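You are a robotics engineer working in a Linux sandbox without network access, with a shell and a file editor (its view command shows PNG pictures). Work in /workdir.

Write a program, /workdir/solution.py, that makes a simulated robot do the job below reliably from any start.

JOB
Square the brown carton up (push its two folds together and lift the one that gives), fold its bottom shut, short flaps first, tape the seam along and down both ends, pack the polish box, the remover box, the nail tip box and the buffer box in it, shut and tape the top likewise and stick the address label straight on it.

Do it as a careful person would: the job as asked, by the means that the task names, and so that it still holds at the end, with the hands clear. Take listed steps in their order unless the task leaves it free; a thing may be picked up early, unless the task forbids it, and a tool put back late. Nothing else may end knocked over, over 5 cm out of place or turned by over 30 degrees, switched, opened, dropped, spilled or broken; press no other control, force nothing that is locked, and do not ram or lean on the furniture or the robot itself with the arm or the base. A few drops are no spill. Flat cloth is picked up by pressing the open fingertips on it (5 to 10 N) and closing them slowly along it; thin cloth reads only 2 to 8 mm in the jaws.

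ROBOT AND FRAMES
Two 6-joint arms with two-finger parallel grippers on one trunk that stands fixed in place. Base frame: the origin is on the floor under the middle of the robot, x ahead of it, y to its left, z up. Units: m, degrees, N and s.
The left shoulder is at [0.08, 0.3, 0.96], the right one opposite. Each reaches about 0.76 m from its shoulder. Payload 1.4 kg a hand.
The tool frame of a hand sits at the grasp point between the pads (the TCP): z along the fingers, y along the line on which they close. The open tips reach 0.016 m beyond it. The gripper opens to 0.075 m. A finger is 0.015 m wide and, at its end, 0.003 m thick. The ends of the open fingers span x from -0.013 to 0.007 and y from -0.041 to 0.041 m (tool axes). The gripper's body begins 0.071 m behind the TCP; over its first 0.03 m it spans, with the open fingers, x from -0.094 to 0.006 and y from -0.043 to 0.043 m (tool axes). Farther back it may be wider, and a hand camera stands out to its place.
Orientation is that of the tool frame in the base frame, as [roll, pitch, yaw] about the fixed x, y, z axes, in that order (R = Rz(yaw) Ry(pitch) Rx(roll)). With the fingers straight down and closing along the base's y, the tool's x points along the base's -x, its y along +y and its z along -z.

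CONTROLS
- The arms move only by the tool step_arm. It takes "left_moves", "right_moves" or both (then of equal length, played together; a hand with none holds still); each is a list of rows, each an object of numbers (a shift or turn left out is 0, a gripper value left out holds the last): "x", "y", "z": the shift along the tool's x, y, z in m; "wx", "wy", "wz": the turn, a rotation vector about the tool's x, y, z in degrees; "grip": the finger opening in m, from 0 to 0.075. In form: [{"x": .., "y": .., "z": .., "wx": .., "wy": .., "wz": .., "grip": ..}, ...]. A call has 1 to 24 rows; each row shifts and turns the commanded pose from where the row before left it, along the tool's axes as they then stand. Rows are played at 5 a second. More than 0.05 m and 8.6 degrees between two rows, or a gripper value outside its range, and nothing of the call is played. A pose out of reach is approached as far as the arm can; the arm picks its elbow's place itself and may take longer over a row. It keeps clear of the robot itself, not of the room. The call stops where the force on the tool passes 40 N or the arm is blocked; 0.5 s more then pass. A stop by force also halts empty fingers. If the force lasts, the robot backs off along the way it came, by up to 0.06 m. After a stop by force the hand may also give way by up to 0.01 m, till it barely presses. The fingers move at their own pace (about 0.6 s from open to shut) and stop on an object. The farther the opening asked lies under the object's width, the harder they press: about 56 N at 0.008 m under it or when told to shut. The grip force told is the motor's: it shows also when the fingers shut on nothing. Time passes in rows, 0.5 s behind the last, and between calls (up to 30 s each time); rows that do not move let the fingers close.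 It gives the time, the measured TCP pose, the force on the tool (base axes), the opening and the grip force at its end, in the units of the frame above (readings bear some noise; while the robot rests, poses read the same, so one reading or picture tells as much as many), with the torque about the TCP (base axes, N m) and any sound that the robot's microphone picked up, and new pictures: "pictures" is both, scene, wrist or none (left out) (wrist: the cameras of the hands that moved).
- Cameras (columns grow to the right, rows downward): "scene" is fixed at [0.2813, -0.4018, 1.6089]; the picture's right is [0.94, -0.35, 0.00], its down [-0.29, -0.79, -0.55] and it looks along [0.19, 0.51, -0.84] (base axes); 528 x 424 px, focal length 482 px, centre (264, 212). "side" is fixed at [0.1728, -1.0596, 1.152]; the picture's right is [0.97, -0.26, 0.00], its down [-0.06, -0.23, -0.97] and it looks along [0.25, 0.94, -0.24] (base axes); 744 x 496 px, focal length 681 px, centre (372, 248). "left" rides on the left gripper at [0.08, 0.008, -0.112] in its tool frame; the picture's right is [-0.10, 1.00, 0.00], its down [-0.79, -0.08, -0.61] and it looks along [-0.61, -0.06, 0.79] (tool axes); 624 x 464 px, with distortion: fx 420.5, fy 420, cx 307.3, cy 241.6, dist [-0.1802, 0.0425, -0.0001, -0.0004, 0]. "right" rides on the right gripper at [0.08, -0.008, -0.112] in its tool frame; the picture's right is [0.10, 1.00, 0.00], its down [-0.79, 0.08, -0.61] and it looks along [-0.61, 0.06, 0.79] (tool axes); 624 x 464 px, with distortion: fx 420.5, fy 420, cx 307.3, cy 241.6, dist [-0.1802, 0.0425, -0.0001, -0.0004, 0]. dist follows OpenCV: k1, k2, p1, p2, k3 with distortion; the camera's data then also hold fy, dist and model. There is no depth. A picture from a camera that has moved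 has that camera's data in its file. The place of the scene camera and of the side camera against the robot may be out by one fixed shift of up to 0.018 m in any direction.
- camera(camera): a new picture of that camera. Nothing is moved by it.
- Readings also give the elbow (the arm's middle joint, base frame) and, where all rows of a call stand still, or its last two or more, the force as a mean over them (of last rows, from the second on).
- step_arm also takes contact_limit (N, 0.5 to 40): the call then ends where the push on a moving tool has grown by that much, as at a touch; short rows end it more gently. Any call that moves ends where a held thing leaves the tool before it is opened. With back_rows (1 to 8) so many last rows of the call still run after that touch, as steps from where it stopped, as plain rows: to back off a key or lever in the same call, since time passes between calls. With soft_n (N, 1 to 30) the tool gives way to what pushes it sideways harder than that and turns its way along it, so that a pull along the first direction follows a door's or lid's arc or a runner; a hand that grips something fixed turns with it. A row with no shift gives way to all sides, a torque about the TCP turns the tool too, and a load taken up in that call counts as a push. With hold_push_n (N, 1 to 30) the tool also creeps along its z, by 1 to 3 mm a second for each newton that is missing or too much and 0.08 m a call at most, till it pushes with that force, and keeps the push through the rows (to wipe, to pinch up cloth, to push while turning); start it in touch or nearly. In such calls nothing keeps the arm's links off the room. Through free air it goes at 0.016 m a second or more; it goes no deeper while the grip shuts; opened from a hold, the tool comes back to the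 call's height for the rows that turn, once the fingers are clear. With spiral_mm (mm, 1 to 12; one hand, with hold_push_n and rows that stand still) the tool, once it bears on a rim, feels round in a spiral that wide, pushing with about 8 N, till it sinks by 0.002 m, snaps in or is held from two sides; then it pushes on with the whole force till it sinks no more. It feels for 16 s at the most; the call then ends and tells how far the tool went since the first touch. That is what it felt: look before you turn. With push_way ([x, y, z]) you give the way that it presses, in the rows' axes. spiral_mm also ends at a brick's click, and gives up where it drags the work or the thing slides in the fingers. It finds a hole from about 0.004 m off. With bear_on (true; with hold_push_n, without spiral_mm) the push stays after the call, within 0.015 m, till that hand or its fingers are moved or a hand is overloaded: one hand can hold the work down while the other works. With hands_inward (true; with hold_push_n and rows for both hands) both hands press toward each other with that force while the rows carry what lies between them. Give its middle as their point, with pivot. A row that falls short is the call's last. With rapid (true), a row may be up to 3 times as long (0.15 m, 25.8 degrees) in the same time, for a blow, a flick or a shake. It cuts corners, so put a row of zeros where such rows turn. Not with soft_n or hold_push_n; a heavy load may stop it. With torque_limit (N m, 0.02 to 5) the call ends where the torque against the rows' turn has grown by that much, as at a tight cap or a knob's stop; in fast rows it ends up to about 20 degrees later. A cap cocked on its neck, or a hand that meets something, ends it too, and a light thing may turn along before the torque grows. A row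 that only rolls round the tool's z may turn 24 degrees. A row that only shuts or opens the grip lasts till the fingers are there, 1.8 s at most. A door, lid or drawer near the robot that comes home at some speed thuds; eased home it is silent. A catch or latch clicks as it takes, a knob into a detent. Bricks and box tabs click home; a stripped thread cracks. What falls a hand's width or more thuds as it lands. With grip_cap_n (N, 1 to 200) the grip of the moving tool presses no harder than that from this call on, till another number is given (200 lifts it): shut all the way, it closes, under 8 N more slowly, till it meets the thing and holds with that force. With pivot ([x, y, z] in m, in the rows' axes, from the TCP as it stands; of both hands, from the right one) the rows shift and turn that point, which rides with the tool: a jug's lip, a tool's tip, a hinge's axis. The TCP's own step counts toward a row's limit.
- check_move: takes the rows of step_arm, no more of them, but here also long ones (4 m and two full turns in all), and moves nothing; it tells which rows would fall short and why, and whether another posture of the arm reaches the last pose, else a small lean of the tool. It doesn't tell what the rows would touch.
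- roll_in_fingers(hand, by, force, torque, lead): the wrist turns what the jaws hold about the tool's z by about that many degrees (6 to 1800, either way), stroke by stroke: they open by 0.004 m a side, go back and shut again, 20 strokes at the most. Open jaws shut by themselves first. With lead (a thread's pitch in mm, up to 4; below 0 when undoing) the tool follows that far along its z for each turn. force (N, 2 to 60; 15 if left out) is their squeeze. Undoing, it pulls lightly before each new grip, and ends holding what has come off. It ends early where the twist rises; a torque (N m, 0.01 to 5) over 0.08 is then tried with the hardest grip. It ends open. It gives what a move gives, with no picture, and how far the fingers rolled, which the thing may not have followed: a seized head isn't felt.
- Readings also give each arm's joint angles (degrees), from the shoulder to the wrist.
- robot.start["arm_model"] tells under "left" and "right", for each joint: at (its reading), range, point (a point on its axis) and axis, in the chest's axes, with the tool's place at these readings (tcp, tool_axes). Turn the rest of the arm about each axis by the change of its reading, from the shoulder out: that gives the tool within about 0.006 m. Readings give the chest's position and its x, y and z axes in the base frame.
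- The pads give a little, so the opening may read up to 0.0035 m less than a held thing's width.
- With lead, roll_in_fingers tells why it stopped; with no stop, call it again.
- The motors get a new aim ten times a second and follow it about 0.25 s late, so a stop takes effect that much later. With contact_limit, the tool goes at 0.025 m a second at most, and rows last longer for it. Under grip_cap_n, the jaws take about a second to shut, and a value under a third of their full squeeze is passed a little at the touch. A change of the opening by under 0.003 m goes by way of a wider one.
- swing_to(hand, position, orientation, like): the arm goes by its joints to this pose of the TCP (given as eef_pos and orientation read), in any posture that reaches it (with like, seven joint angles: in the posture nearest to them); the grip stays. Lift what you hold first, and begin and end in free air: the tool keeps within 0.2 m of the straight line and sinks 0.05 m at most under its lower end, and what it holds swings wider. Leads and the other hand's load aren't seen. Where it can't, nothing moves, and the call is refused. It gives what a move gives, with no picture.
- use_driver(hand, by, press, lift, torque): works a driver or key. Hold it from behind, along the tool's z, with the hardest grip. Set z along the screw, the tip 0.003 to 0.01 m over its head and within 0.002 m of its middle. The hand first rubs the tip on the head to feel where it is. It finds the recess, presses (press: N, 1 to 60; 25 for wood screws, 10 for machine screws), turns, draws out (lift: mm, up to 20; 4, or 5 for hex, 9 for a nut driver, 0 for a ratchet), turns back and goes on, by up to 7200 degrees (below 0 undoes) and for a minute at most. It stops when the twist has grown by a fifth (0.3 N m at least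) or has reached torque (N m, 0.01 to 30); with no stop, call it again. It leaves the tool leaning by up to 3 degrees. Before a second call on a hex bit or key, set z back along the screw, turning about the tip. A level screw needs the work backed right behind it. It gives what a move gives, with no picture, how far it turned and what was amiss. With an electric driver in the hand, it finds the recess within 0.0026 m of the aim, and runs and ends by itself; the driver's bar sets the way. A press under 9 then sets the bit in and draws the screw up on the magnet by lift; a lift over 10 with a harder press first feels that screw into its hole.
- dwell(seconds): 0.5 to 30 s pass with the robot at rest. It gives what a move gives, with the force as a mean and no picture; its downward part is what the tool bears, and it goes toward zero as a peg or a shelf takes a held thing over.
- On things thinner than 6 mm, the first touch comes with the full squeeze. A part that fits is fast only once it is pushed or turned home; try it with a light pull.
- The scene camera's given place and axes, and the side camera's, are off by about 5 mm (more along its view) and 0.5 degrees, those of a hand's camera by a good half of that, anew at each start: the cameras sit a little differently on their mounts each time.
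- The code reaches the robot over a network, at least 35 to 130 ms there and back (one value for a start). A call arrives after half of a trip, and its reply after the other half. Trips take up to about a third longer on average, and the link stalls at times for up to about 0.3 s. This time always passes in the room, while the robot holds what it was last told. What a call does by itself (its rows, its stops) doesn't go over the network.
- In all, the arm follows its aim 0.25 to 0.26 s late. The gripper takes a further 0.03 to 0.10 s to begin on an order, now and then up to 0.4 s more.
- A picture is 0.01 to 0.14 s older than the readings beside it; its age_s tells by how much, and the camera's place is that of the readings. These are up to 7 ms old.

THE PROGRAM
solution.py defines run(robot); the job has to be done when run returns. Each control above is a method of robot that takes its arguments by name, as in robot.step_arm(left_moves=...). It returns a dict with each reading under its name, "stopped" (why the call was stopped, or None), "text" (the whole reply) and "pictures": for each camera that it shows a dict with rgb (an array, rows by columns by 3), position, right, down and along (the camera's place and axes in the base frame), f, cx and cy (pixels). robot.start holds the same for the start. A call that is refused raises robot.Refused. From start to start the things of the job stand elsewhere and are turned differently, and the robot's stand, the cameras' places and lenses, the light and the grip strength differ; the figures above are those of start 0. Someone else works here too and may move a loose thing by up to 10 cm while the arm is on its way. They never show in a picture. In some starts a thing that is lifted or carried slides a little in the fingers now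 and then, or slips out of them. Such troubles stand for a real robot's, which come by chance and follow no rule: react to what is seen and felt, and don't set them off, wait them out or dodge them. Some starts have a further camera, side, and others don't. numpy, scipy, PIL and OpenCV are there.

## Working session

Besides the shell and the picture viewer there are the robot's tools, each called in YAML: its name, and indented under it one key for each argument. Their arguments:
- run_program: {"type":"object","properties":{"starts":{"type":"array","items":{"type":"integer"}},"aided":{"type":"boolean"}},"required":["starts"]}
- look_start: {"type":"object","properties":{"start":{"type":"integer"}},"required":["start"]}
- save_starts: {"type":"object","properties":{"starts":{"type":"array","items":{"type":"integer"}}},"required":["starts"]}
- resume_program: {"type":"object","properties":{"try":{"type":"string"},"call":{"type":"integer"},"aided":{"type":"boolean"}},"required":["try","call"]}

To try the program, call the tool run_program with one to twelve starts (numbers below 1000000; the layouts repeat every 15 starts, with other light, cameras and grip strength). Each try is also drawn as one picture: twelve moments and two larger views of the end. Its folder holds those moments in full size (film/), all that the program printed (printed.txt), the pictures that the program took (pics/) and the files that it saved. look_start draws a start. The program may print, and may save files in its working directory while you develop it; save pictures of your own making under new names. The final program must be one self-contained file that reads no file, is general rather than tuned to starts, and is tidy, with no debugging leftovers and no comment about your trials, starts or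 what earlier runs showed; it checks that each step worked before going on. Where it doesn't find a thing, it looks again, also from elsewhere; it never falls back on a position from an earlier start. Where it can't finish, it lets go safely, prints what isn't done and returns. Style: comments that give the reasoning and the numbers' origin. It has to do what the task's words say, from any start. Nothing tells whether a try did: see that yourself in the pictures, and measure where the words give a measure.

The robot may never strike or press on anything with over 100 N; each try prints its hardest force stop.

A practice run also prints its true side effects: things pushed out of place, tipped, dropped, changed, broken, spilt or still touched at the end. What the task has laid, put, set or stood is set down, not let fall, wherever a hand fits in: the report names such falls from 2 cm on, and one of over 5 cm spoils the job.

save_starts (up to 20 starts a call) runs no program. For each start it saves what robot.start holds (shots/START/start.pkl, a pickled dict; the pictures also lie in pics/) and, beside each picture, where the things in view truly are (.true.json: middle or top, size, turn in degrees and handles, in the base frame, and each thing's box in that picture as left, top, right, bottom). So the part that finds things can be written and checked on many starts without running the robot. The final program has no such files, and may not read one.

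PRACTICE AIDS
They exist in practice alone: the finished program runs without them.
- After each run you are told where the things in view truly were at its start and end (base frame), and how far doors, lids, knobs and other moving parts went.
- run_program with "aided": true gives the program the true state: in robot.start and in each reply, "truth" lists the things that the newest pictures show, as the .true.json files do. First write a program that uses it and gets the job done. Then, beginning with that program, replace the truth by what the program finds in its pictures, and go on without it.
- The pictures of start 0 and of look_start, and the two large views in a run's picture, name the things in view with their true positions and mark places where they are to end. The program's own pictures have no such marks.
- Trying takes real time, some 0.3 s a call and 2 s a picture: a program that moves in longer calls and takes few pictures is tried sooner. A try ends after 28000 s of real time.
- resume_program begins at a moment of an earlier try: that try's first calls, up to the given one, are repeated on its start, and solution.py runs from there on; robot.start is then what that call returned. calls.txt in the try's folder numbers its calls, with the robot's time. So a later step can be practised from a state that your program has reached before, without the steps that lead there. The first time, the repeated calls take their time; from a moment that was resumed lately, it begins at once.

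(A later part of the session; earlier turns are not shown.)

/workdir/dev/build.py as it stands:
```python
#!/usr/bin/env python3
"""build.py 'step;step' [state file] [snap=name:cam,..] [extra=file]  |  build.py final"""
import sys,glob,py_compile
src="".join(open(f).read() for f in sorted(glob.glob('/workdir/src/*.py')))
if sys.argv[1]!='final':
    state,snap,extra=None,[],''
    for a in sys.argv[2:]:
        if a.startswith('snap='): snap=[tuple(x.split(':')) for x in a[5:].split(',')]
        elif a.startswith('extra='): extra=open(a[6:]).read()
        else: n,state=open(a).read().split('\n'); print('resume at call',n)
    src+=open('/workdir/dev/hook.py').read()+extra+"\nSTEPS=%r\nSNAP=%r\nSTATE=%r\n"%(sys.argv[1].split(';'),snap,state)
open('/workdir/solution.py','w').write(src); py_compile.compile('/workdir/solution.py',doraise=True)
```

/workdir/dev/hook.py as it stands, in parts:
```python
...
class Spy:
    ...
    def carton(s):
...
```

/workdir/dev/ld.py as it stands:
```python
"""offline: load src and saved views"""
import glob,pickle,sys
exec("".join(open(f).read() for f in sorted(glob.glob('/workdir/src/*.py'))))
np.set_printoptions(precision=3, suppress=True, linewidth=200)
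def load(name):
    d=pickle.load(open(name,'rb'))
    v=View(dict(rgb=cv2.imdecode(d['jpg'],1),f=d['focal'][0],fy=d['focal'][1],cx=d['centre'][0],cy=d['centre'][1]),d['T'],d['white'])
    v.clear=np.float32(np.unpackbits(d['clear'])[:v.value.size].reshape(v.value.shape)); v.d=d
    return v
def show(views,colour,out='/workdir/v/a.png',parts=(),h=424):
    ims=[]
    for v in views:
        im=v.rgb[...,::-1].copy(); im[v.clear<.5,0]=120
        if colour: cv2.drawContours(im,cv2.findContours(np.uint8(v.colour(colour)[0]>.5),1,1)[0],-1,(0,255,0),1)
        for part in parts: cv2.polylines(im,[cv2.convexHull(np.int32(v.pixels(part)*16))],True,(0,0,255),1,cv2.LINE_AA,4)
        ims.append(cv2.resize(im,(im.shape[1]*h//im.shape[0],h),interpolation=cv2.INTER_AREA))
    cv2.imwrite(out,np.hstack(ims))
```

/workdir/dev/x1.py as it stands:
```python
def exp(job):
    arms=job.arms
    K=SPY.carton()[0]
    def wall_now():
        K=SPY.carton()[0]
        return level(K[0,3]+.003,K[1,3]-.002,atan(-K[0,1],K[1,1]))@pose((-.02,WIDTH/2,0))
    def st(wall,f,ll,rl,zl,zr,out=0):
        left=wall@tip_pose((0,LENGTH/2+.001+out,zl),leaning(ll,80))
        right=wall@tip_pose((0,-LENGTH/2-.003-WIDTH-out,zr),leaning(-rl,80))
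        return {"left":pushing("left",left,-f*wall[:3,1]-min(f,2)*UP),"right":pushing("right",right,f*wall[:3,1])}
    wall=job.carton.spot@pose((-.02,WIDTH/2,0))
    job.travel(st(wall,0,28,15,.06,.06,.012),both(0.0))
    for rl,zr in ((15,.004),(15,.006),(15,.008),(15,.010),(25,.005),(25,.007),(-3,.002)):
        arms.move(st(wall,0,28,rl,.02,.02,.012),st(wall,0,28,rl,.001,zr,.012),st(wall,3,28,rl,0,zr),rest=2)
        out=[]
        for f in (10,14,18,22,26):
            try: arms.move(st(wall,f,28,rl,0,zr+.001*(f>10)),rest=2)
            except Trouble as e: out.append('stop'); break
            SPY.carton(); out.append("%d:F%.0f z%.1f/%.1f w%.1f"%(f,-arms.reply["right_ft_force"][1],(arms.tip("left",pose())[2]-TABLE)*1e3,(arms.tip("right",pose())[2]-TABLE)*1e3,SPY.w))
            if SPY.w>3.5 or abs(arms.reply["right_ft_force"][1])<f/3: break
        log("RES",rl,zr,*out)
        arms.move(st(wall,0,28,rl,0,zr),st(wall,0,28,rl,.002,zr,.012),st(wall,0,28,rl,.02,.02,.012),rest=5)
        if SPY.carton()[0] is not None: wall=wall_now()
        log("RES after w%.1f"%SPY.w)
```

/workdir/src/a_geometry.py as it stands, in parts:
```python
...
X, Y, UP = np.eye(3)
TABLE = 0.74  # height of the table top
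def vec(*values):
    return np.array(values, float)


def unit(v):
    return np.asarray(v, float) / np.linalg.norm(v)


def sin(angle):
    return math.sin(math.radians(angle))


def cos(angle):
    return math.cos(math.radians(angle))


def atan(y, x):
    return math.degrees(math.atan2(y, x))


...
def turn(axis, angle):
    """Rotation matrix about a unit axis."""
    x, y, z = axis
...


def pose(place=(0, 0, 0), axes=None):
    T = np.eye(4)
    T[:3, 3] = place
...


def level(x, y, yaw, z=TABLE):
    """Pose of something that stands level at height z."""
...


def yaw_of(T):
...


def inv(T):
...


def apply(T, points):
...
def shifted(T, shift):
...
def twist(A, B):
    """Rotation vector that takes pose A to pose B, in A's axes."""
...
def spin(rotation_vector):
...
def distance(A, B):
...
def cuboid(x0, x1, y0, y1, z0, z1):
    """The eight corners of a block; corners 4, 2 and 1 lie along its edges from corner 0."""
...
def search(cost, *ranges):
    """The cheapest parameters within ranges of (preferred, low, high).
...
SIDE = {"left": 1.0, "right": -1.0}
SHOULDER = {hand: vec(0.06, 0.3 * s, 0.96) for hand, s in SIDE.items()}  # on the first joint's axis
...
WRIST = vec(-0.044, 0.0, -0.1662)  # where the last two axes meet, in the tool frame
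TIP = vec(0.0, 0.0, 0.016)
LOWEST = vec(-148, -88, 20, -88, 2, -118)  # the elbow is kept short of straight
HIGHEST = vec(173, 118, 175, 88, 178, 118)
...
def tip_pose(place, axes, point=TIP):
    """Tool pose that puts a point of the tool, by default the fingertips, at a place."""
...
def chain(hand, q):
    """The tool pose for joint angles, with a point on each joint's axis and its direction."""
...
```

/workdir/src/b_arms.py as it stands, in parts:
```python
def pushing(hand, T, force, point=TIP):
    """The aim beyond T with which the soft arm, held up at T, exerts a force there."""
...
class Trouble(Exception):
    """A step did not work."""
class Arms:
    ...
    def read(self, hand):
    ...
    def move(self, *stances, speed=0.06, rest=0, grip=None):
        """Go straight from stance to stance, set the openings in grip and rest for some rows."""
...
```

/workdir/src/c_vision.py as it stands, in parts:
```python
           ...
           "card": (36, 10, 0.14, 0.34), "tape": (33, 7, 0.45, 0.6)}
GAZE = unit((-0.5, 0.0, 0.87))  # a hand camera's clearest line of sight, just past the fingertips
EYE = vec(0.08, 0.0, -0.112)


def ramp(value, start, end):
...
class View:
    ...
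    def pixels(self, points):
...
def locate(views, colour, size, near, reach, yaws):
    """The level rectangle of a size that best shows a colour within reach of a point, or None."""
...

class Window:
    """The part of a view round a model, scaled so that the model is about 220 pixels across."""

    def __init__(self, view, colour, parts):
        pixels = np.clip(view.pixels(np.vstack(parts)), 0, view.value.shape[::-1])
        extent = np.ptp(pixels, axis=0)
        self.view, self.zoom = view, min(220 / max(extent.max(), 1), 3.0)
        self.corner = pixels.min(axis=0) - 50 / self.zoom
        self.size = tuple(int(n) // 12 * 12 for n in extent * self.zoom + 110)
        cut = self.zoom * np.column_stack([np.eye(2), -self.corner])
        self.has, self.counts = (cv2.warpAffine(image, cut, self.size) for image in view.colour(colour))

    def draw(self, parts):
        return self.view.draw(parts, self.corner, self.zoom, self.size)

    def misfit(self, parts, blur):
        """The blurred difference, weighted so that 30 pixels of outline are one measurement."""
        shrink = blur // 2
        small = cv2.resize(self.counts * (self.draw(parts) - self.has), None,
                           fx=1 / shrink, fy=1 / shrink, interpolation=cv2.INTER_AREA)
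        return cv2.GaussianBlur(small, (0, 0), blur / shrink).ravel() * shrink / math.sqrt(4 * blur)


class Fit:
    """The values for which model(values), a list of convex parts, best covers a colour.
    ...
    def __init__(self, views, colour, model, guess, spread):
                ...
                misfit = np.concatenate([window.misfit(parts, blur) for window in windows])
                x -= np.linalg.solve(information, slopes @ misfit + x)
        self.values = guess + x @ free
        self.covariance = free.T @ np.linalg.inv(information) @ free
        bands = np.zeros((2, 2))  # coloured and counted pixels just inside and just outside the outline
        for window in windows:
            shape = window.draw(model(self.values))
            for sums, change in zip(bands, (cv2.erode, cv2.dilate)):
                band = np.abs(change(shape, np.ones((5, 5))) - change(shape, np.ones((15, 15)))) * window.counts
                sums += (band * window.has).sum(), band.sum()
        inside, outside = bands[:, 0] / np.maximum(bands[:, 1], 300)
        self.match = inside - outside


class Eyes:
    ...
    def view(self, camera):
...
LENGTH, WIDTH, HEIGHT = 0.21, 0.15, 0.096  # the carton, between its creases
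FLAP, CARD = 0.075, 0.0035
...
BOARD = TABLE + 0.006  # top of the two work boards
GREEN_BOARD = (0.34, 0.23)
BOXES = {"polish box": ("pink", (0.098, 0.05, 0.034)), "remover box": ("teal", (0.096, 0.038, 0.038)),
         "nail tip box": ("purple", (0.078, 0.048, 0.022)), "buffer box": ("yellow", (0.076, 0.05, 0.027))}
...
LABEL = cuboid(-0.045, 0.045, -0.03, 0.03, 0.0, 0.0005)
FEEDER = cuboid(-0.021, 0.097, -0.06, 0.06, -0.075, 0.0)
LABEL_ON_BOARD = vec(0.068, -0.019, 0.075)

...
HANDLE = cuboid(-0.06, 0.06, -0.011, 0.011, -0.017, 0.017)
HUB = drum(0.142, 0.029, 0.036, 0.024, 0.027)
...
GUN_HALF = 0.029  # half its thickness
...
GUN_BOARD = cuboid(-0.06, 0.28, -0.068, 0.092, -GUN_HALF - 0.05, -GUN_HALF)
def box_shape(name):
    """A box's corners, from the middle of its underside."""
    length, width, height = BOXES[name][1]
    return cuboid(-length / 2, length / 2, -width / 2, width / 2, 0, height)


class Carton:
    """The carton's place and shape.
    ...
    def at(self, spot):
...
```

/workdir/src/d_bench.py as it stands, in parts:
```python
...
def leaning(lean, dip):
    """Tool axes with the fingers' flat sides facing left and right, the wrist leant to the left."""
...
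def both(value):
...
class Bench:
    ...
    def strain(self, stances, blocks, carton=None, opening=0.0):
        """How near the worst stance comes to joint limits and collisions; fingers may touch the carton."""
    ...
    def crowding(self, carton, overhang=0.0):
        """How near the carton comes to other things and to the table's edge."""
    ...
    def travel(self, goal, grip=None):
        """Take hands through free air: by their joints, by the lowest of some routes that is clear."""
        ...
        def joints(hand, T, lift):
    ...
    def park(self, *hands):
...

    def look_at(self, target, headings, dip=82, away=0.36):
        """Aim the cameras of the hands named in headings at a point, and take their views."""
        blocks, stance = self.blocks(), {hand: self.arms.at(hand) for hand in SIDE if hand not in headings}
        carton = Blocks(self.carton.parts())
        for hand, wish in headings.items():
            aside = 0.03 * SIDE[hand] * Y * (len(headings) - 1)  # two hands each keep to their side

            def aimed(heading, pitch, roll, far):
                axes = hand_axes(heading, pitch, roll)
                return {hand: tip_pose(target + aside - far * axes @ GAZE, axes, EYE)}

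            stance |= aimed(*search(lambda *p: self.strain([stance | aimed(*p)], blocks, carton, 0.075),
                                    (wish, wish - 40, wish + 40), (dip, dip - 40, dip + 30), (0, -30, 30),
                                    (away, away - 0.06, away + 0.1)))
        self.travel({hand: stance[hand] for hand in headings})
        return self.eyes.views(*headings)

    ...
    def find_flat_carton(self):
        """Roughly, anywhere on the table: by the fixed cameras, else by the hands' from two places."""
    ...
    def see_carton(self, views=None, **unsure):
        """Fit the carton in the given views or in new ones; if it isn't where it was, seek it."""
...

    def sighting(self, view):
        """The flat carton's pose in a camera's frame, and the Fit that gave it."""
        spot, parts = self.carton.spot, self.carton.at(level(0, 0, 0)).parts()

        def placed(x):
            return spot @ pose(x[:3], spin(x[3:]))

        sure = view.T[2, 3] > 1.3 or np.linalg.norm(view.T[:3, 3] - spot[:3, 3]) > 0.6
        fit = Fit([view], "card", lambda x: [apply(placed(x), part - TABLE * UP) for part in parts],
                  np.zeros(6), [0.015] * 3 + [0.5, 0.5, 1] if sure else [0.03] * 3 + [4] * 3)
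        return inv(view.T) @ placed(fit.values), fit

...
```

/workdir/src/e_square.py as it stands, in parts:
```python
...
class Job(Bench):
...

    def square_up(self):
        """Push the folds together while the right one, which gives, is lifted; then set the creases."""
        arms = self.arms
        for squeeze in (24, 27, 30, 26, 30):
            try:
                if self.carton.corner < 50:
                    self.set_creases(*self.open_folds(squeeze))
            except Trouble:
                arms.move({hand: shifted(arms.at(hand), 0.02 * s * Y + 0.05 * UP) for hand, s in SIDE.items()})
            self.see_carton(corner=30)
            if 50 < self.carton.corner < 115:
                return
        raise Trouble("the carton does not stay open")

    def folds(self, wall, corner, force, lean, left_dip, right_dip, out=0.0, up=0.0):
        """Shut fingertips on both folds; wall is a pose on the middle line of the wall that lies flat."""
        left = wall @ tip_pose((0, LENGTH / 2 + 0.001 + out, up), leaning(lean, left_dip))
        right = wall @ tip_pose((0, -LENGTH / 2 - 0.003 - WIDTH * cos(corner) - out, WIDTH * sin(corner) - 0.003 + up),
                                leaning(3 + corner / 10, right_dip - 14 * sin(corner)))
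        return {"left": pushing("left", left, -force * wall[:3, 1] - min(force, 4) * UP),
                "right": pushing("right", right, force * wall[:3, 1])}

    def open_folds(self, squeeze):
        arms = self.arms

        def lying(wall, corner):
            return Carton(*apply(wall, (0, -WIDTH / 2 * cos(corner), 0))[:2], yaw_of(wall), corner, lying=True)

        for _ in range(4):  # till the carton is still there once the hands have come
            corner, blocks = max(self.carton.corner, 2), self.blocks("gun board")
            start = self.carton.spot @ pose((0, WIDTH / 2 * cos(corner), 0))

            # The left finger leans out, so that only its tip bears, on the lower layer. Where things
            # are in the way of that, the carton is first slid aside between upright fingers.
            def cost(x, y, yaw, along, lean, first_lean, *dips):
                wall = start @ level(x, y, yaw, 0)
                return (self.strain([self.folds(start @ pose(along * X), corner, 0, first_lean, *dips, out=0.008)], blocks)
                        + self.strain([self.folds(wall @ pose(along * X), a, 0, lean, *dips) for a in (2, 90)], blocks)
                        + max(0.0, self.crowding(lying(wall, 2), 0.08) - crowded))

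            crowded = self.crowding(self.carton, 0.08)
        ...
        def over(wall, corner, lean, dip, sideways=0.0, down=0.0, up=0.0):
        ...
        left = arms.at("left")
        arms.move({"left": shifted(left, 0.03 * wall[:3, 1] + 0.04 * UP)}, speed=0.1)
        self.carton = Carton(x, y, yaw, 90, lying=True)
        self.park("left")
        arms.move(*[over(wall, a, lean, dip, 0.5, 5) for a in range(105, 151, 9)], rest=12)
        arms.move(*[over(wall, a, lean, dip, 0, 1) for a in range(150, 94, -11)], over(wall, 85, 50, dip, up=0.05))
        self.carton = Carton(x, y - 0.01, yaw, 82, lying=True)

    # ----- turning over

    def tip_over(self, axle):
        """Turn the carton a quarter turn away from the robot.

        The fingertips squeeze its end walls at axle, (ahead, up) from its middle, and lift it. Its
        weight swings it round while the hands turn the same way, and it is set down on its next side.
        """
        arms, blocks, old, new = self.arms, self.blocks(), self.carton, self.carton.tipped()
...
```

resume_program:
  try: "045_start4"
  call: 42
  aided: true

```text
start 4: the program ran to its end; ended at 178 s after 50 calls; force stops 0; side effects: none; picture: runs/046_start4/film.png
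truly, at the start (base frame, m): brown carton middle [0.455, -0.071, 0.742], turned -72.0 degrees; polish box middle [0.424, 0.329, 0.763], turned -77.0 degrees; brown carton inside top [0.415, -0.084, 0.818], turned -72.0 degrees; remover box middle [0.505, 0.347, 0.765], turned -77.0 degrees; nail tip box middle [0.451, 0.209, 0.757], turned -77.0 degrees; buffer box middle [0.532, 0.227, 0.759], turned -77.0 degrees; address label middle [0.629, 0.297, 0.821], turned -77.0 degrees; brown carton left bottom flap middle [0.367, -0.068, 0.748], turned to 0.0 degrees (shut 90.0, open 0.0); brown carton front bottom flap middle [0.372, -0.098, 0.742], turned to 0.0 degrees (shut 90.0, open 0.0); brown carton left wall middle [0.445, -0.043, 0.748], turned to 2.0 degrees (shut 90.0, open 0.0); green work board middle [0.558, 0.302, 0.743], turned -77.0 degrees; brown carton back bottom flap middle [0.418, -0.241, 0.751], turned to 0.0 degrees (shut 90.0, open 0.0); brown carton left top flap middle [0.524, -0.018, 0.748], turned to 0.0 degrees (shut 90.0, open 0.0); brown carton right bottom flap middle [0.431, -0.268, 0.744], turned to -0.0 degrees (shut 90.0, open 0.0); brown carton front top flap middle [0.537, -0.045, 0.742], turned to 0.0 degrees (shut 90.0, open 0.0); brown carton back wall middle [0.501, -0.214, 0.751], turned to 178.0 degrees (shut 90.0, open 0.0)
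truly, at the end (base frame, m): brown carton middle [0.454, -0.072, 0.742], turned -70.0 degrees; polish box middle [0.424, 0.329, 0.763], turned -77.0 degrees; brown carton inside top [0.414, -0.086, 0.818], turned -70.0 degrees; remover box middle [0.505, 0.347, 0.765], turned -77.0 degrees; nail tip box middle [0.451, 0.209, 0.757], turned -77.0 degrees; buffer box middle [0.532, 0.227, 0.759], turned -77.0 degrees; address label middle [0.629, 0.297, 0.821], turned -77.0 degrees; brown carton right wall middle [0.514, -0.242, 0.744], turned to 2.0 degrees (shut 90.0, open 0.0); brown carton left wall middle [0.444, -0.044, 0.748], turned to 2.0 degrees (shut 90.0, open 0.0); red tape gun middle [0.492, -0.442, 0.775], turned -2.0 degrees; brown carton right bottom flap middle [0.436, -0.269, 0.744], turned to -0.0 degrees (shut 90.0, open 0.0); brown carton left bottom flap middle [0.366, -0.071, 0.748], turned to 0.0 degrees (shut 90.0, open 0.0); brown work board middle [0.508, -0.446, 0.743], turned -91.0 degrees; brown carton back wall middle [0.504, -0.213, 0.751], turned to 178.0 degrees (shut 90.0, open 0.0); brown carton back bottom flap middle [0.422, -0.242, 0.751], turned to 0.0 degrees (shut 90.0, open 0.0); brown carton left top flap middle [0.521, -0.016, 0.748], turned to 0.0 degrees (shut 90.0, open 0.0)
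truly, parts that move: brown carton left bottom flap turns from 90 (shut) to 0 (open) degrees: 0 at the start, 0 to 0 on the way, 0 at the end; brown carton front bottom flap turns from 90 (shut) to 0 (open) degrees: 0 at the start, 0 to 0.1 on the way, 0.1 at the end; brown carton left wall turns from 90 (shut) to 0 (open) degrees: 2 at the start, 2 to 2.6 on the way, 2 at the end; brown carton back bottom flap turns from 90 (shut) to 0 (open) degrees: 0 at the start, 0 to 0 on the way, 0 at the end; brown carton left top flap turns from 90 (shut) to 0 (open) degrees: 0 at the start, 0 to 0 on the way, 0 at the end; brown carton right bottom flap turns from 90 (shut) to 0 (open) degrees: -0 at the start, -0 to -0 on the way, -0 at the end; brown carton front top flap turns from 90 (shut) to 0 (open) degrees: 0 at the start, 0 to 0 on the way, 0 at the end; brown carton back wall turns from 90 (shut) to 0 (open) degrees: 178 at the start, 177.4 to 178 on the way, 178 at the end
C[ 0.479 -0.143  0.747] y19 p0 r1 w2 bB0 lB0 rB-0 lT0
```

```bash
cd /workdir && grep RES runs/046*/log.txt
```

```text
RES 15 0.004 10:F9 z2.8/4.3 w2.0 14:F12 z3.0/4.9 w2.0 18:F16 z3.8/5.0 w2.0 22:F18 z4.2/5.0 w2.0 26:F22 z5.0/4.7 w2.0
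RES after w2.0
RES 15 0.006 10:F7 z1.0/6.2 w2.0 14:F12 z1.9/6.4 w2.0 18:F15 z2.3/7.6 w2.5 22:F17 z3.1/6.9 w2.2 26:F22 z3.8/7.4 w2.3
RES after w2.0
RES 15 0.008 10:F9 z3.2/8.7 w2.0 14:F12 z3.2/9.2 w2.0 18:F15 z4.0/9.6 w2.2 22:F18 z4.4/9.8 w2.3 26:F22 z5.1/9.5 w2.0
RES after w2.0
RES 15 0.01 10:F9 z3.1/10.4 w2.0 14:F12 z3.3/10.8 w2.3 18:F15 z3.8/11.1 w2.4 22:F20 z4.8/12.0 w2.6 26:F22 z5.4/10.8 w2.3
RES after w2.0
RES 25 0.005 10:F9 z1.2/7.3 w2.0 14:F10 z1.3/8.2 w2.0 18:F14 z2.4/7.6 w2.0 22:F18 z3.2/7.5 w2.0 26:F22 z3.4/7.2 w2.0
RES after w2.0
RES 25 0.007 10:F8 z0.8/7.5 w2.0 14:F12 z1.6/7.4 w2.0 18:F14 z2.7/8.8 w2.5 22:F18 z2.9/8.5 w2.3 26:F22 z3.7/7.9 w2.0
RES after w2.0
RES -3 0.002 10:F9 z0.8/2.3 w2.0 14:F12 z1.7/3.0 w2.0 18:F16 z2.4/2.1 w2.0 22:F19 z2.8/2.1 w2.0 26:F23 z3.4/1.8 w2.0
RES after w2.0
```

```bash
cd /workdir && sed -i 's/zr+.001\*(f>10))/zr),st(wall,f,28,rl,0,zr+.007)/; s/for f in (10,14,18,22,26)/for f in (9,12,15,18,22,26)/; s/((15,.004),(15,.006),(15,.008),(15,.010),(25,.005),(25,.007),(-3,.002))/((15,.002),(15,.004),(15,.006),(15,.008),(15,.010),(15,.012),(25,.002),(25,.005),(25,.008),(8,.007))/; s/SPY.w>3.5/SPY.w>3.3/' dev/x1.py && dev/build.py 'exp(job)' runs/045_start4/state_survey.txt extra=dev/x1.py
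```

```text
resume at call 42
```

resume_program:
  try: "045_start4"
  call: 42
  aided: true

```text
start 4: the program ran to its end; ended at 190 s after 53 calls; force stops 0; side effects: none; picture: runs/047_start4/film.png
truly, at the start (base frame, m): brown carton middle [0.455, -0.071, 0.742], turned -72.0 degrees; polish box middle [0.424, 0.329, 0.763], turned -77.0 degrees; brown carton inside top [0.415, -0.084, 0.818], turned -72.0 degrees; remover box middle [0.505, 0.347, 0.765], turned -77.0 degrees; nail tip box middle [0.451, 0.209, 0.757], turned -77.0 degrees; buffer box middle [0.532, 0.227, 0.759], turned -77.0 degrees; address label middle [0.629, 0.297, 0.821], turned -77.0 degrees; brown carton left bottom flap middle [0.367, -0.068, 0.748], turned to 0.0 degrees (shut 90.0, open 0.0); brown carton front bottom flap middle [0.372, -0.098, 0.742], turned to 0.0 degrees (shut 90.0, open 0.0); brown carton left wall middle [0.445, -0.043, 0.748], turned to 2.0 degrees (shut 90.0, open 0.0); green work board middle [0.558, 0.302, 0.743], turned -77.0 degrees; brown carton back bottom flap middle [0.418, -0.241, 0.751], turned to 0.0 degrees (shut 90.0, open 0.0); brown carton left top flap middle [0.524, -0.018, 0.748], turned to 0.0 degrees (shut 90.0, open 0.0); brown carton right bottom flap middle [0.431, -0.268, 0.744], turned to -0.0 degrees (shut 90.0, open 0.0); brown carton front top flap middle [0.537, -0.045, 0.742], turned to 0.0 degrees (shut 90.0, open 0.0); brown carton back wall middle [0.501, -0.214, 0.751], turned to 178.0 degrees (shut 90.0, open 0.0)
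truly, at the end (base frame, m): polish box middle [0.424, 0.329, 0.763], turned -77.0 degrees; brown carton inside top [0.461, -0.129, 0.818], turned -83.0 degrees; remover box middle [0.505, 0.347, 0.765], turned -77.0 degrees; nail tip box middle [0.451, 0.209, 0.757], turned -77.0 degrees; buffer box middle [0.532, 0.227, 0.759], turned -77.0 degrees; address label middle [0.629, 0.297, 0.821], turned -77.0 degrees; brown work board middle [0.509, -0.463, 0.743], turned -86.0 degrees; red tape gun middle [0.49, -0.484, 0.775], turned 6.0 degrees; brown carton right wall middle [0.525, -0.303, 0.744], turned to 2.0 degrees (shut 90.0, open 0.0); brown carton left wall middle [0.499, -0.094, 0.748], turned to 2.0 degrees (shut 90.0, open 0.0); brown carton right bottom flap middle [0.443, -0.313, 0.745], turned to 0.7 degrees (shut 90.0, open 0.0); brown carton left bottom flap middle [0.417, -0.104, 0.748], turned to 0.0 degrees (shut 90.0, open 0.0); brown carton back wall middle [0.521, -0.273, 0.751], turned to 178.0 degrees (shut 90.0, open 0.0); brown carton back bottom flap middle [0.435, -0.283, 0.752], turned to -1.2 degrees (shut 90.0, open 0.0); brown carton front bottom flap middle [0.417, -0.135, 0.742], turned to 0.0 degrees (shut 90.0, open 0.0); brown carton left top flap middle [0.581, -0.084, 0.748], turned to 0.0 degrees (shut 90.0, open 0.0)
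truly, parts that move: brown carton left bottom flap turns from 90 (shut) to 0 (open) degrees: 0 at the start, 0 to 0 on the way, 0 at the end; brown carton front bottom flap turns from 90 (shut) to 0 (open) degrees: 0 at the start, 0 to 0.1 on the way, 0 at the end; brown carton left wall turns from 90 (shut) to 0 (open) degrees: 2 at the start, 2 to 4.2 on the way, 2 at the end; brown carton back bottom flap turns from 90 (shut) to 0 (open) degrees: 0 at the start, -1.6 to 0 on the way, -1.2 at the end; brown carton left top flap turns from 90 (shut) to 0 (open) degrees: 0 at the start, 0 to 0 on the way, 0 at the end; brown carton right bottom flap turns from 90 (shut) to 0 (open) degrees: -0 at the start, -0 to 0.7 on the way, 0.7 at the end; brown carton front top flap turns from 90 (shut) to 0 (open) degrees: 0 at the start, 0 to 0 on the way, 0 at the end; brown carton back wall turns from 90 (shut) to 0 (open) degrees: 178 at the start, 175.8 to 178 on the way, 178 at the end
C[ 0.512 -0.198  0.746] y7 p0 r1 w2 bB-1 fB0 lB0 rB1 rT0
```

```bash
cd /workdir && grep RES runs/047*/log.txt | grep -v after
```

```text
RES 15 0.002 9:F8 z2.7/7.7 w2.0 12:F11 z2.9/7.7 w2.0 15:F13 z3.4/7.5 w2.0 18:F14 z4.0/7.6 w2.0 22:F18 z4.5/8.2 w2.1 26:F22 z4.9/7.1 w2.1
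RES 15 0.004 9:F9 z2.7/10.6 w2.0 12:F11 z3.3/9.2 w2.0 15:F12 z3.7/9.8 w2.0 18:F15 z4.0/9.4 w2.0 22:F18 z4.5/10.0 w2.0 26:F22 z5.2/10.0 w2.1
RES 15 0.006 9:F8 z2.7/11.1 w2.0 12:F10 z3.3/11.5 w2.0 15:F13 z3.8/11.3 w2.0 18:F15 z4.1/11.0 w2.1 22:F19 z4.7/11.6 w2.1 26:F23 z5.4/10.8 w2.1
RES 15 0.008 9:F8 z2.8/13.5 w2.0 12:F11 z3.3/14.1 w2.0 15:F12 z3.7/12.8 w4.2
RES 15 0.01 9:F7 z2.4/14.5 w2.0 12:F10 z3.1/15.2 w3.2 15:F14 z3.8/15.4 w4.1
RES 15 0.012 9:F0 z6.3/24.0 w2.0
RES 25 0.002 9:F-0 z6.7/18.3 w2.0
RES 25 0.005 9:F1 z6.5/19.9 w2.0
RES 25 0.008 9:F1 z5.2/23.2 w2.0
RES 8 0.007 9:F6 z2.4/12.8 w2.0 12:F10 z2.6/12.0 w2.0 15:F14 z3.0/12.3 w2.2 18:F16 z3.5/11.6 w3.4
```

```bash
cd /workdir
cat > /tmp/t.py <<'EOF'
exec(open('/workdir/dev/ld.py').read())
class R: pass
rows=[];res={'left':[],'right':[]}
for run in ('045_start1','045_start4','045_start6'):
    ims=[]
    for h in SIDE:
        vs=[load(f) for f in sorted(glob.glob(f'/workdir/runs/{run}/view*_{h}.pkl'))[:6]]
        v=vs[0]; M=inv(v.d['at'][h])@v.T
        p=v.pixels(apply(v.d['at'][h],np.array([(.007,0,.016),(.007,.003,.016),(.007,-.003,.016),(-.008,.003,.016),(-.008,-.003,.016),(.007,.007,-.018),(.007,-.007,-.018),(-.036,.007,-.018),(-.036,-.007,-.018)])))
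        med=np.median([w.rgb for w in vs],axis=0).astype(np.uint8)
        c=np.int32(p[0])-(30,20); im=cv2.resize(med[c[1]:c[1]+70,c[0]:c[0]+60,::-1],None,fx=4,fy=4,interpolation=cv2.INTER_CUBIC)
        for q in p: cv2.circle(im,tuple(np.int32((q-c+.5)*4)),2,(0,0,255),-1)
        ims.append(im)
    rows+=ims
cv2.imwrite('/workdir/v/a.png',np.hstack(rows))
EOF
python3 /tmp/t.py
```

```text
(no output)
```

View /workdir/v/a.png

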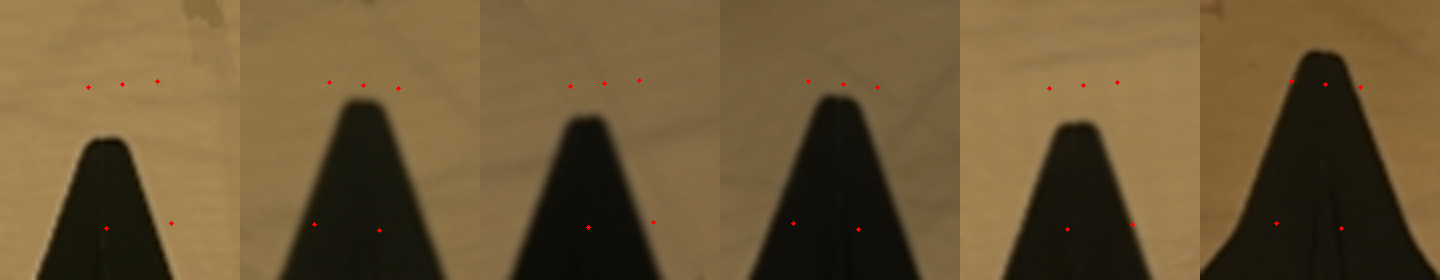

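```bash
cd /workdir && cat > /tmp/t.py <<'EOF'
exec(open('/workdir/dev/ld.py').read())
class R: pass
out=[]
for n in range(20):
    r=R(); r.start=pickle.load(open(f'/workdir/shots/{n}/start.pkl','rb')); r.camera=lambda camera,r=r: r.start
    b=Bench(r)
    for h in SIDE:
        v=b.eyes.view(h); e=[]
        for s in (1,-1):
            p=v.pixels(apply(b.arms.at(h),(.007,s*.0385,.016))); c=np.int32(p)-(25,30)
            w=v.value[c[1]:c[1]+60,c[0]:c[0]+50]
            if w[:5].min()<.45: continue
            d=w<(w[:5].mean()+w.min())/2
            ys,xs=np.nonzero(d); top=ys<ys.min()+2
            e.append(np.array([xs[top].mean(),ys.min()-.5])+c-p)
        if len(e)==2: out.append(np.mean(e,0))
out=np.array(out); print(len(out),out.mean(0),out.std(0))
EOF
python3 /tmp/t.py
```

```text
17 [-1.719 -0.834] [6.962 7.791]
```

```bash
cd /workdir && python3 - <<'EOF'
s=open('src/d_bench.py').read()
a=s.index('    def sighting(self, view):')
s=s[:a]+'''    def sighting(self, view, spread):
        """The flat carton's pose in a camera's frame, and the Fit that gave it."""
        spot, parts = self.carton.spot, self.carton.at(level(0, 0, 0)).parts()

        def placed(x):
            return spot @ pose(x[:3], spin(x[3:]))

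        fit = Fit([view], "card", lambda x: [apply(placed(x), part - TABLE * UP) for part in parts], np.zeros(6), spread)
        return inv(view.T) @ placed(fit.values), fit

    def calibrate(self):
        """Find the joints' offsets and the cameras' mounts that make all views of the flat carton agree."""
        arms, eyes, sights, tips = self.arms, self.eyes, [], {}
        middle = self.carton.spot[:3, 3]
        for hand, s in SIDE.items():
            bearing, views = atan(*(middle - SHOULDER[hand])[1::-1]), []
            for heading, dip in ((70, 100), (45, 62), (0, 105), (-10, 58), (-50, 68), (-70, 100)):
                views += self.look_at(middle, {hand: bearing + s * heading}, dip)
                seen, fit = self.sighting(views[-1], [0.03] * 3 + [4] * 3)
                if fit.match > 0.75:  # beside the fit's own error, play in the joints: 2 mm, 0.4 degrees
                    noise = fit.covariance + np.diag([0.002] * 3 + [0.4] * 3) ** 2
                    sights.append((hand, arms.joints(hand) - arms.offset[hand], seen,
                                   np.linalg.cholesky(np.linalg.inv(noise)).T))
            tips[hand] = fingertip_in(views, apply(arms.at(hand), APEX))
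            self.park(hand)
        # How far the joints (degrees) and a camera's mount (m, degrees) are commonly off.
        usual = vec(0.6, 0.6, 1.0, 1.5, 1.5, 2.5, 0.003, 0.003, 0.003, 0.3, 0.3, 0.3)

        def corrected(x):
            return {hand: (error[:6], eyes.mount[hand] @ pose(error[6:9], spin(error[9:])))
                    for hand, error in zip(SIDE, x[3:].reshape(2, -1) * usual)}

        def misfit(x):
            spot, better, terms = level(*x[:3]), corrected(x), [x[3:]]
            for hand, q, seen, weight in sights:
                offset, mount = better[hand]
                found = chain(hand, q + offset)[0] @ mount @ seen
                terms.append(weight @ [*apply(inv(spot), found[:3, 3]), *twist(spot, found)])
            for hand, (_, mount) in better.items():  # the fingertip is seen to within 0.003 radians
                apex = apply(inv(mount), APEX)
                terms.append((apex[:2] / apex[2] - tips[hand]) / 0.003)
            # A stray sighting counts less.
            return np.concatenate(terms[:1] + [term / (1 + term @ term / 12) ** 0.25 for term in terms[1:]])

        x = least_squares(misfit, [*self.carton.values[:3], *np.zeros(2 * len(usual))], x_scale="jac").x
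        return level(*x[:3]), corrected(x)

    def survey(self):
        """Calibrate on the flat carton, again if it was moved meanwhile, and find everything else."""
        self.arms.move(grip=both(0.0), rest=1)
        self.park(*SIDE)
        self.find_flat_carton()
        for _ in range(3):
            before = self.carton.spot
            spot, better = self.calibrate()
            self.find_flat_carton()
            if distance(before, self.carton.spot) < 0.005:
                break
        self.carton = self.carton.at(spot)
        for hand in SIDE:
            self.arms.offset[hand], self.eyes.mount[hand] = better[hand]
        views = self.eyes.views(*self.eyes.fixed)
        for camera, view in zip(self.eyes.fixed, views):
            seen, fit = self.sighting(view, [0.015] * 3 + [0.5, 0.5, 1])
            if fit.match > 0.6:
                view.T = self.eyes.mount[camera] = spot @ inv(seen)
        # The boxes are for the left hand and the gun for the right: seek each on that side.
        self.find_board(views, spot[:3, 3] + 0.37 * Y)
        self.find_gun(spot[:3, 3] + (-0.05, -0.3, 0), 0.3)
        # The gun's board lies 0.03 from the table's edge; the leaflet stands 0.38 or more behind
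        # that edge, 0.27 high and leaning back.
        self.edge = self.things["gun board"][0][:, 0].mean() - 0.2
        foot = pose((self.edge + 0.385, spot[1, 3], TABLE), turn(Y, 15))
        self.things["leaflet"] = [apply(foot, cuboid(0, 0.1, -0.3, 0.35, -0.05, 0.28))]

    def seek(self, hand, colour, parts, near, reach, views=(), match=0.6):
        """The level pose of a thing whose first part is a cuboid round its origin, at the height of near.

        It is sought in the given views, then in that hand's from one place after another.
        """
        size = np.ptp(parts[0], axis=0)[:2]
        for heading, aside in ((None, 0), (0, 0), (-45, 0), (45, 0), (20, 0.15), (-20, -0.15), (10, 0)):
            if heading is not None:
                bearing = atan(*(near - SHOULDER[hand])[1::-1])
                views = self.look_at(near + aside * Y, {hand: bearing + heading}, 100, 0.4, 22)
            spot = locate(views, colour, size, near, reach, range(-90, 90, 5)) if views else None
            if spot is not None:
                spot, quality = max((self.refine(views, colour, parts, spot @ level(0, 0, end, 0))
                                     for end in (0, 180)[:len(parts)]), key=lambda found: found[1])
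                if quality > match:
                    return spot
                near = spot[:3, 3]
        raise Trouble(f"nothing {colour} of the right size was found")

    @staticmethod
    def refine(views, colour, parts, spot):
        """The level pose near spot at which the parts best cover a colour, and the match."""
        def placed(x):
            return level(*x, spot[2, 3])

        fit = Fit(views, colour, lambda x: [apply(placed(x), part) for part in parts],
                  [*spot[:2, 3], yaw_of(spot)], (0.02, 0.02, 15))
        return placed(fit.values), fit.match

    def find_board(self, views, near):
        """The green board, and on it the four boxes and the label's feeder."""
        board, views = self.seek("left", "green", [GREEN_BOARD], near, 0.3, views[:1], 0), []
        for heading in (-35, 35):
            views += self.look_at(board[:3, 3], {"left": heading}, 105, 0.44, 26)
            board = self.seek("left", "green", [GREEN_BOARD], board[:3, 3], 0.15, views, 0)
        for name in BOXES:
            self.find_box(name, board[:3, 3], 0.3, views)
        if np.median([apply(inv(board), self.places[name][:3, 3])[0] for name in BOXES]) > 0:
            board = board @ level(0, 0, 180, 0)  # the feeder is on the half without the boxes
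        self.things["green board"] = [apply(board, GREEN_BOARD)]
        self.find_label(board @ pose(LABEL_ON_BOARD), views)

    def find_box(self, name, near, reach, views=()):
        colour, (_, _, height) = BOXES[name]
        self.places[name] = self.seek("left", colour, [box_shape(name)], vec(*near[:2], BOARD + height / 2), reach, views)
        self.things[name] = [apply(self.places[name], box_shape(name))]

    def find_label(self, spot, views):
        self.places["label"], match = self.refine(views, "white", [LABEL], spot)
        self.things["feeder"] = [apply(self.places["label"], FEEDER)]
        return match

    def find_gun(self, near, reach, views=()):
        """By its red parts: the handle and the hub of the roll."""
        gun = self.places["gun"] = self.seek("right", "red", [HANDLE, HUB], vec(*near[:2], BOARD + GUN_HALF), reach, views)
        self.things.setdefault("gun board", [apply(gun, GUN_BOARD)])
        self.things["gun"] = [apply(gun, part) for part in (
            HANDLE, cuboid(0.09, 0.194, -0.023, 0.081, -GUN_HALF, GUN_HALF),
            cuboid(0.19, 0.25, -0.045, 0.03, -GUN_HALF, GUN_HALF))]
'''
s=s.replace('''    def look_at(self, target, headings, dip=82, away=0.36):
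        """Aim the cameras of the hands named in headings at a point, and take their views."""''','''    def look_at(self, target, headings, dip=82, away=0.36, gaze=30):
        """Aim the cameras of the hands named in headings at a point, and take their views.

        gaze is the line of sight's angle to the fingers; beyond 32 degrees they are in its way.
        """''')
s=s.replace("far * axes @ GAZE","far * axes @ (-sin(gaze), 0, cos(gaze))")
open('src/d_bench.py','w').write(s)

s=open('src/c_vision.py').read()
s=s.replace('''GAZE = unit((-0.5, 0.0, 0.87))  # a hand camera's clearest line of sight, just past the fingertips
EYE = vec(0.08, 0.0, -0.112)
''','''EYE = vec(0.08, 0.0, -0.112)  # a hand's camera in its tool frame
''')
s=s.replace("np.ones((5, 5))) - change(shape, np.ones((15, 15))))","np.ones((11, 11))) - change(shape, np.ones((25, 25))))")
s=s.replace('''class Window:''','''def fingertip_in(views, expected):
    """The direction in which a hand's camera sees the top of its dark, shut fingers, over a changing ground."""
    view = views[-1]
    left, top = np.int32(view.pixels(expected)) - 35
    patch = np.median([each.value[top:top + 70, left:left + 70] for each in views], axis=0)
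    dark = cv2.connectedComponents(np.uint8(patch < (np.median(patch[0]) + patch.min()) / 2))[1]
    rows, columns = np.nonzero(dark == dark[-1, patch[-1].argmin()])
    return (vec(left + columns[rows < rows.min() + 3].mean(), top + rows.min() - 0.5) - view.centre) / view.focal


class Window:''')
s=s.replace("GREEN_BOARD = (0.34, 0.23)","GREEN_BOARD = cuboid(-0.17, 0.17, -0.115, 0.115, -0.006, 0.006)")
s=s.replace("LABEL_ON_BOARD = vec(0.068, -0.019, 0.075)","LABEL_ON_BOARD = vec(0.068, -0.019, 0.081)")
s=s.replace('''    """A box's corners, from the middle of its underside."""
    length, width, height = BOXES[name][1]
    return cuboid(-length / 2, length / 2, -width / 2, width / 2, 0, height)''','''    """A box's corners, from its middle."""
    return cuboid(-0.5, 0.5, -0.5, 0.5, -0.5, 0.5) * BOXES[name][1]''')
open('src/c_vision.py','w').write(s)
s=open('src/a_geometry.py').read()
s=s.replace("TIP = vec(0.0, 0.0, 0.016)\n","TIP = vec(0.0, 0.0, 0.016)  # the middle of the fingers' ends\nAPEX = vec(0.007, 0.0, 0.016)  # their corner on the camera's side\n")
open('src/a_geometry.py','w').write(s)

s=open('src/e_square.py').read()
a=s.index('    def square_up(self):'); b=s.index('    # ----- turning over')
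s=s[:a]+'''    def square_up(self):
        """Push the folds together while the right one, which gives, is lifted; then set the creases."""
        arms = self.arms
        for higher in (0, 0.001, 0.002, -0.001, 0.003, 0, 0.002):
            try:
                self.open_folds(higher)
            except Trouble:
                arms.move({hand: shifted(arms.at(hand), 0.01 * s * Y + 0.05 * UP) for hand, s in SIDE.items()})
            self.see_carton(corner=30)
            if self.carton.corner > 55:
                return
        raise Trouble("the carton does not stay open")

    def approach(self, plan, grip):
        """Travel to the stance that plan() gives, and plan anew if the carton was moved meanwhile."""
        for _ in range(4):
            stance, *chosen = plan()
            self.travel(stance, grip)
            before = self.carton
            self.see_carton(self.eyes.views("scene", *stance))
            if distance(before.spot, self.carton.spot) < 0.007 and abs(twist(before.spot, self.carton.spot)[2]) < 3:
                self.carton = before  # it was seen better from farther off
                return chosen
        raise Trouble("the carton does not keep still")

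    def open_folds(self, higher):
        """The flat walls have a lever of only 3 mm, and only if both pushes act between the two layers.

        So each finger leans out a little and bears with one corner of its tip, at a height that is
        measured from where it felt the table.
        """
        arms, corner, felt = self.arms, max(self.carton.corner, 2), both(0.0)
        corner = corner if corner > 5 else 2

        def folds(wall, angle, force=0.0, out=0.0, height=None):
            """wall is a pose on the middle line of the wall that lies flat."""
            places = {"left": vec(0, LENGTH / 2 + CARD * sin(angle) + out, CARD),
                      "right": vec(0, -LENGTH / 2 - WIDTH * cos(angle) - out, CARD + WIDTH * sin(angle) + higher)}
            ways = {"left": vec(0, -max(cos(angle), 0.4), 0), "right": vec(0, max(cos(angle), 0.4), -sin(angle))}
            stance = {}
            for (hand, s), lean, dip in zip(SIDE.items(), *tilts):
                place = vec(*places[hand][:2], felt[hand] + (places[hand][2] if height is None else height))
                T = wall @ tip_pose(place, leaning(s * lean, dip) @ turn(UP, -8 * s), APEX - 0.002 * s * Y)
                stance[hand] = pushing(hand, T, force * wall[:3, :3] @ ways[hand])
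            return stance

        def lying(wall, angle):
            return Carton(*apply(wall, (0, -WIDTH / 2 * cos(angle), 0))[:2], yaw_of(wall), angle, lying=True)

        def plan():
            start, blocks = self.carton.spot @ pose((0, WIDTH / 2 * cos(corner), 0)), self.blocks()
            crowded = self.crowding(self.carton, 0.08)

            # Where things are in the way, the carton is slid aside: first flat, then as it rises.
            def cost(x, y, yaw, later, along, first_lean, *others):
                wall = start @ level(x, y, yaw, 0)
                end = wall @ pose(later * Y)
                tilts[:] = first_lean, others[2:]
                first = self.strain([folds(start @ pose(along * X), corner, out=0.007)], blocks)
                tilts[:] = others[:2], others[2:]
                return (first + self.strain([folds(wall @ pose(along * X), 2), folds(end @ pose(along * X), 95)], blocks)
                        + max(0.0, self.crowding(lying(wall, 2), 0.08) - crowded) + self.crowding(lying(end, 135), 0.08))

            x, y, yaw, later, along, first_lean, *others = search(
                cost, (0, -0.06, 0.05), (0, -0.04, 0.04), (0, -15, 15), (0, -0.09, 0), (0, -0.03, 0.03),
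                (14, 0, 14), (14, 10, 15), (14, 10, 15), (84, 62, 88), (84, 62, 88))
            wall = start @ level(x, y, yaw, 0)
            tilts[:] = first_lean, others[2:]
            return folds(start @ pose(along * X), corner, out=0.01, height=0.13), start, wall, later, along, others[:2]

        tilts = np.zeros((2, 2))  # both hands' leans and dips
        start, wall, later, along, leans = self.approach(plan, both(0.0))
        start, wall = start @ pose(along * X), wall @ pose(along * X)
        arms.move(folds(start, corner, out=0.008, height=0.02 + (corner > 2) * WIDTH * sin(corner)), speed=0.12)
        if corner == 2:
            touch = folds(start, 2, out=0.008, height=0.0007)
            arms.move(folds(start, 2, out=0.008, height=-0.005), speed=0.03, rest=1)
            for hand in SIDE:
                felt[hand] = np.clip((apply(arms.at(hand), APEX) - apply(touch[hand], APEX))[2], -0.004, 0.003)

        def span():
            return np.linalg.norm(apply(arms.at("left"), APEX) - apply(arms.at("right"), APEX))

        def holding(*angles):
            """Follow the right fold up; the force needed falls as the lever grows."""
            arms.move(*[folds(wall @ pose(later * Y * ramp(a, 20, 90)), max(a, corner),
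                              np.clip(2.4 / sin(max(a, corner)), 6, 19)) for a in angles], rest=2)
            diagonal = math.sqrt(LENGTH ** 2 + WIDTH ** 2 + 2 * LENGTH * WIDTH * cos(max(angles[-1], corner)))
            return span() - diagonal

        arms.move(folds(start, corner, out=0.008), folds(start, corner, 3), folds(wall, corner, 4), speed=0.04)
        tilts[0] = leans
        arms.move(folds(wall, corner, out=0.003), folds(wall, corner, 7), speed=0.04, rest=1)
        if span() < 0.34 * cos(corner / 2) or holding(2, 3, 4, 5, 6, 7, 8) < -0.04:
            raise Trouble("a finger slid over its fold")
        if abs(holding(9, 10, 11, 12, 13.5, 15, 17, 20, 23, 26, 30, 35, 40)) > 0.012:
            arms.move(folds(wall, 4, 4))
            raise Trouble("the fold did not give")
        holding(50, 60, 70, 80, 90, 97)

        # The creases spring back by some 50 degrees, so they are bent on to their stop at 135.
        # The right finger bears down meanwhile, for the table to hold the carton by friction.
        wall = wall @ pose(later * Y)
        self.carton = lying(wall @ pose(-along * X), 97)

        def over(angle, down):
            return {"right": pushing("right", folds(wall, angle)["right"], wall[:3, :3] @ (0, down / 4, -down))}

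        arms.move(over(100, 8), {"left": folds(wall, 90, out=0.015, height=0.05)["left"]})
        self.park("left")
        arms.move(*[over(a, 7) for a in range(107, 136, 7)], over(136, 10), rest=12)
        arms.move(*[over(a, 1) for a in range(135, 89, -9)], {"right": folds(wall, 90, height=0.2)["right"]})
        self.carton = lying(wall @ pose(-along * X), 84)

'''+s[b:]
s=s.replace("tilts[:] = first_lean, others[2:]","tilts[:] = [first_lean] * 2, others[2:]")
open('src/e_square.py','w').write(s)
EOF
dev/build.py 'survey;square_up;stand_bottom_up'
```

```text
(no output)
```

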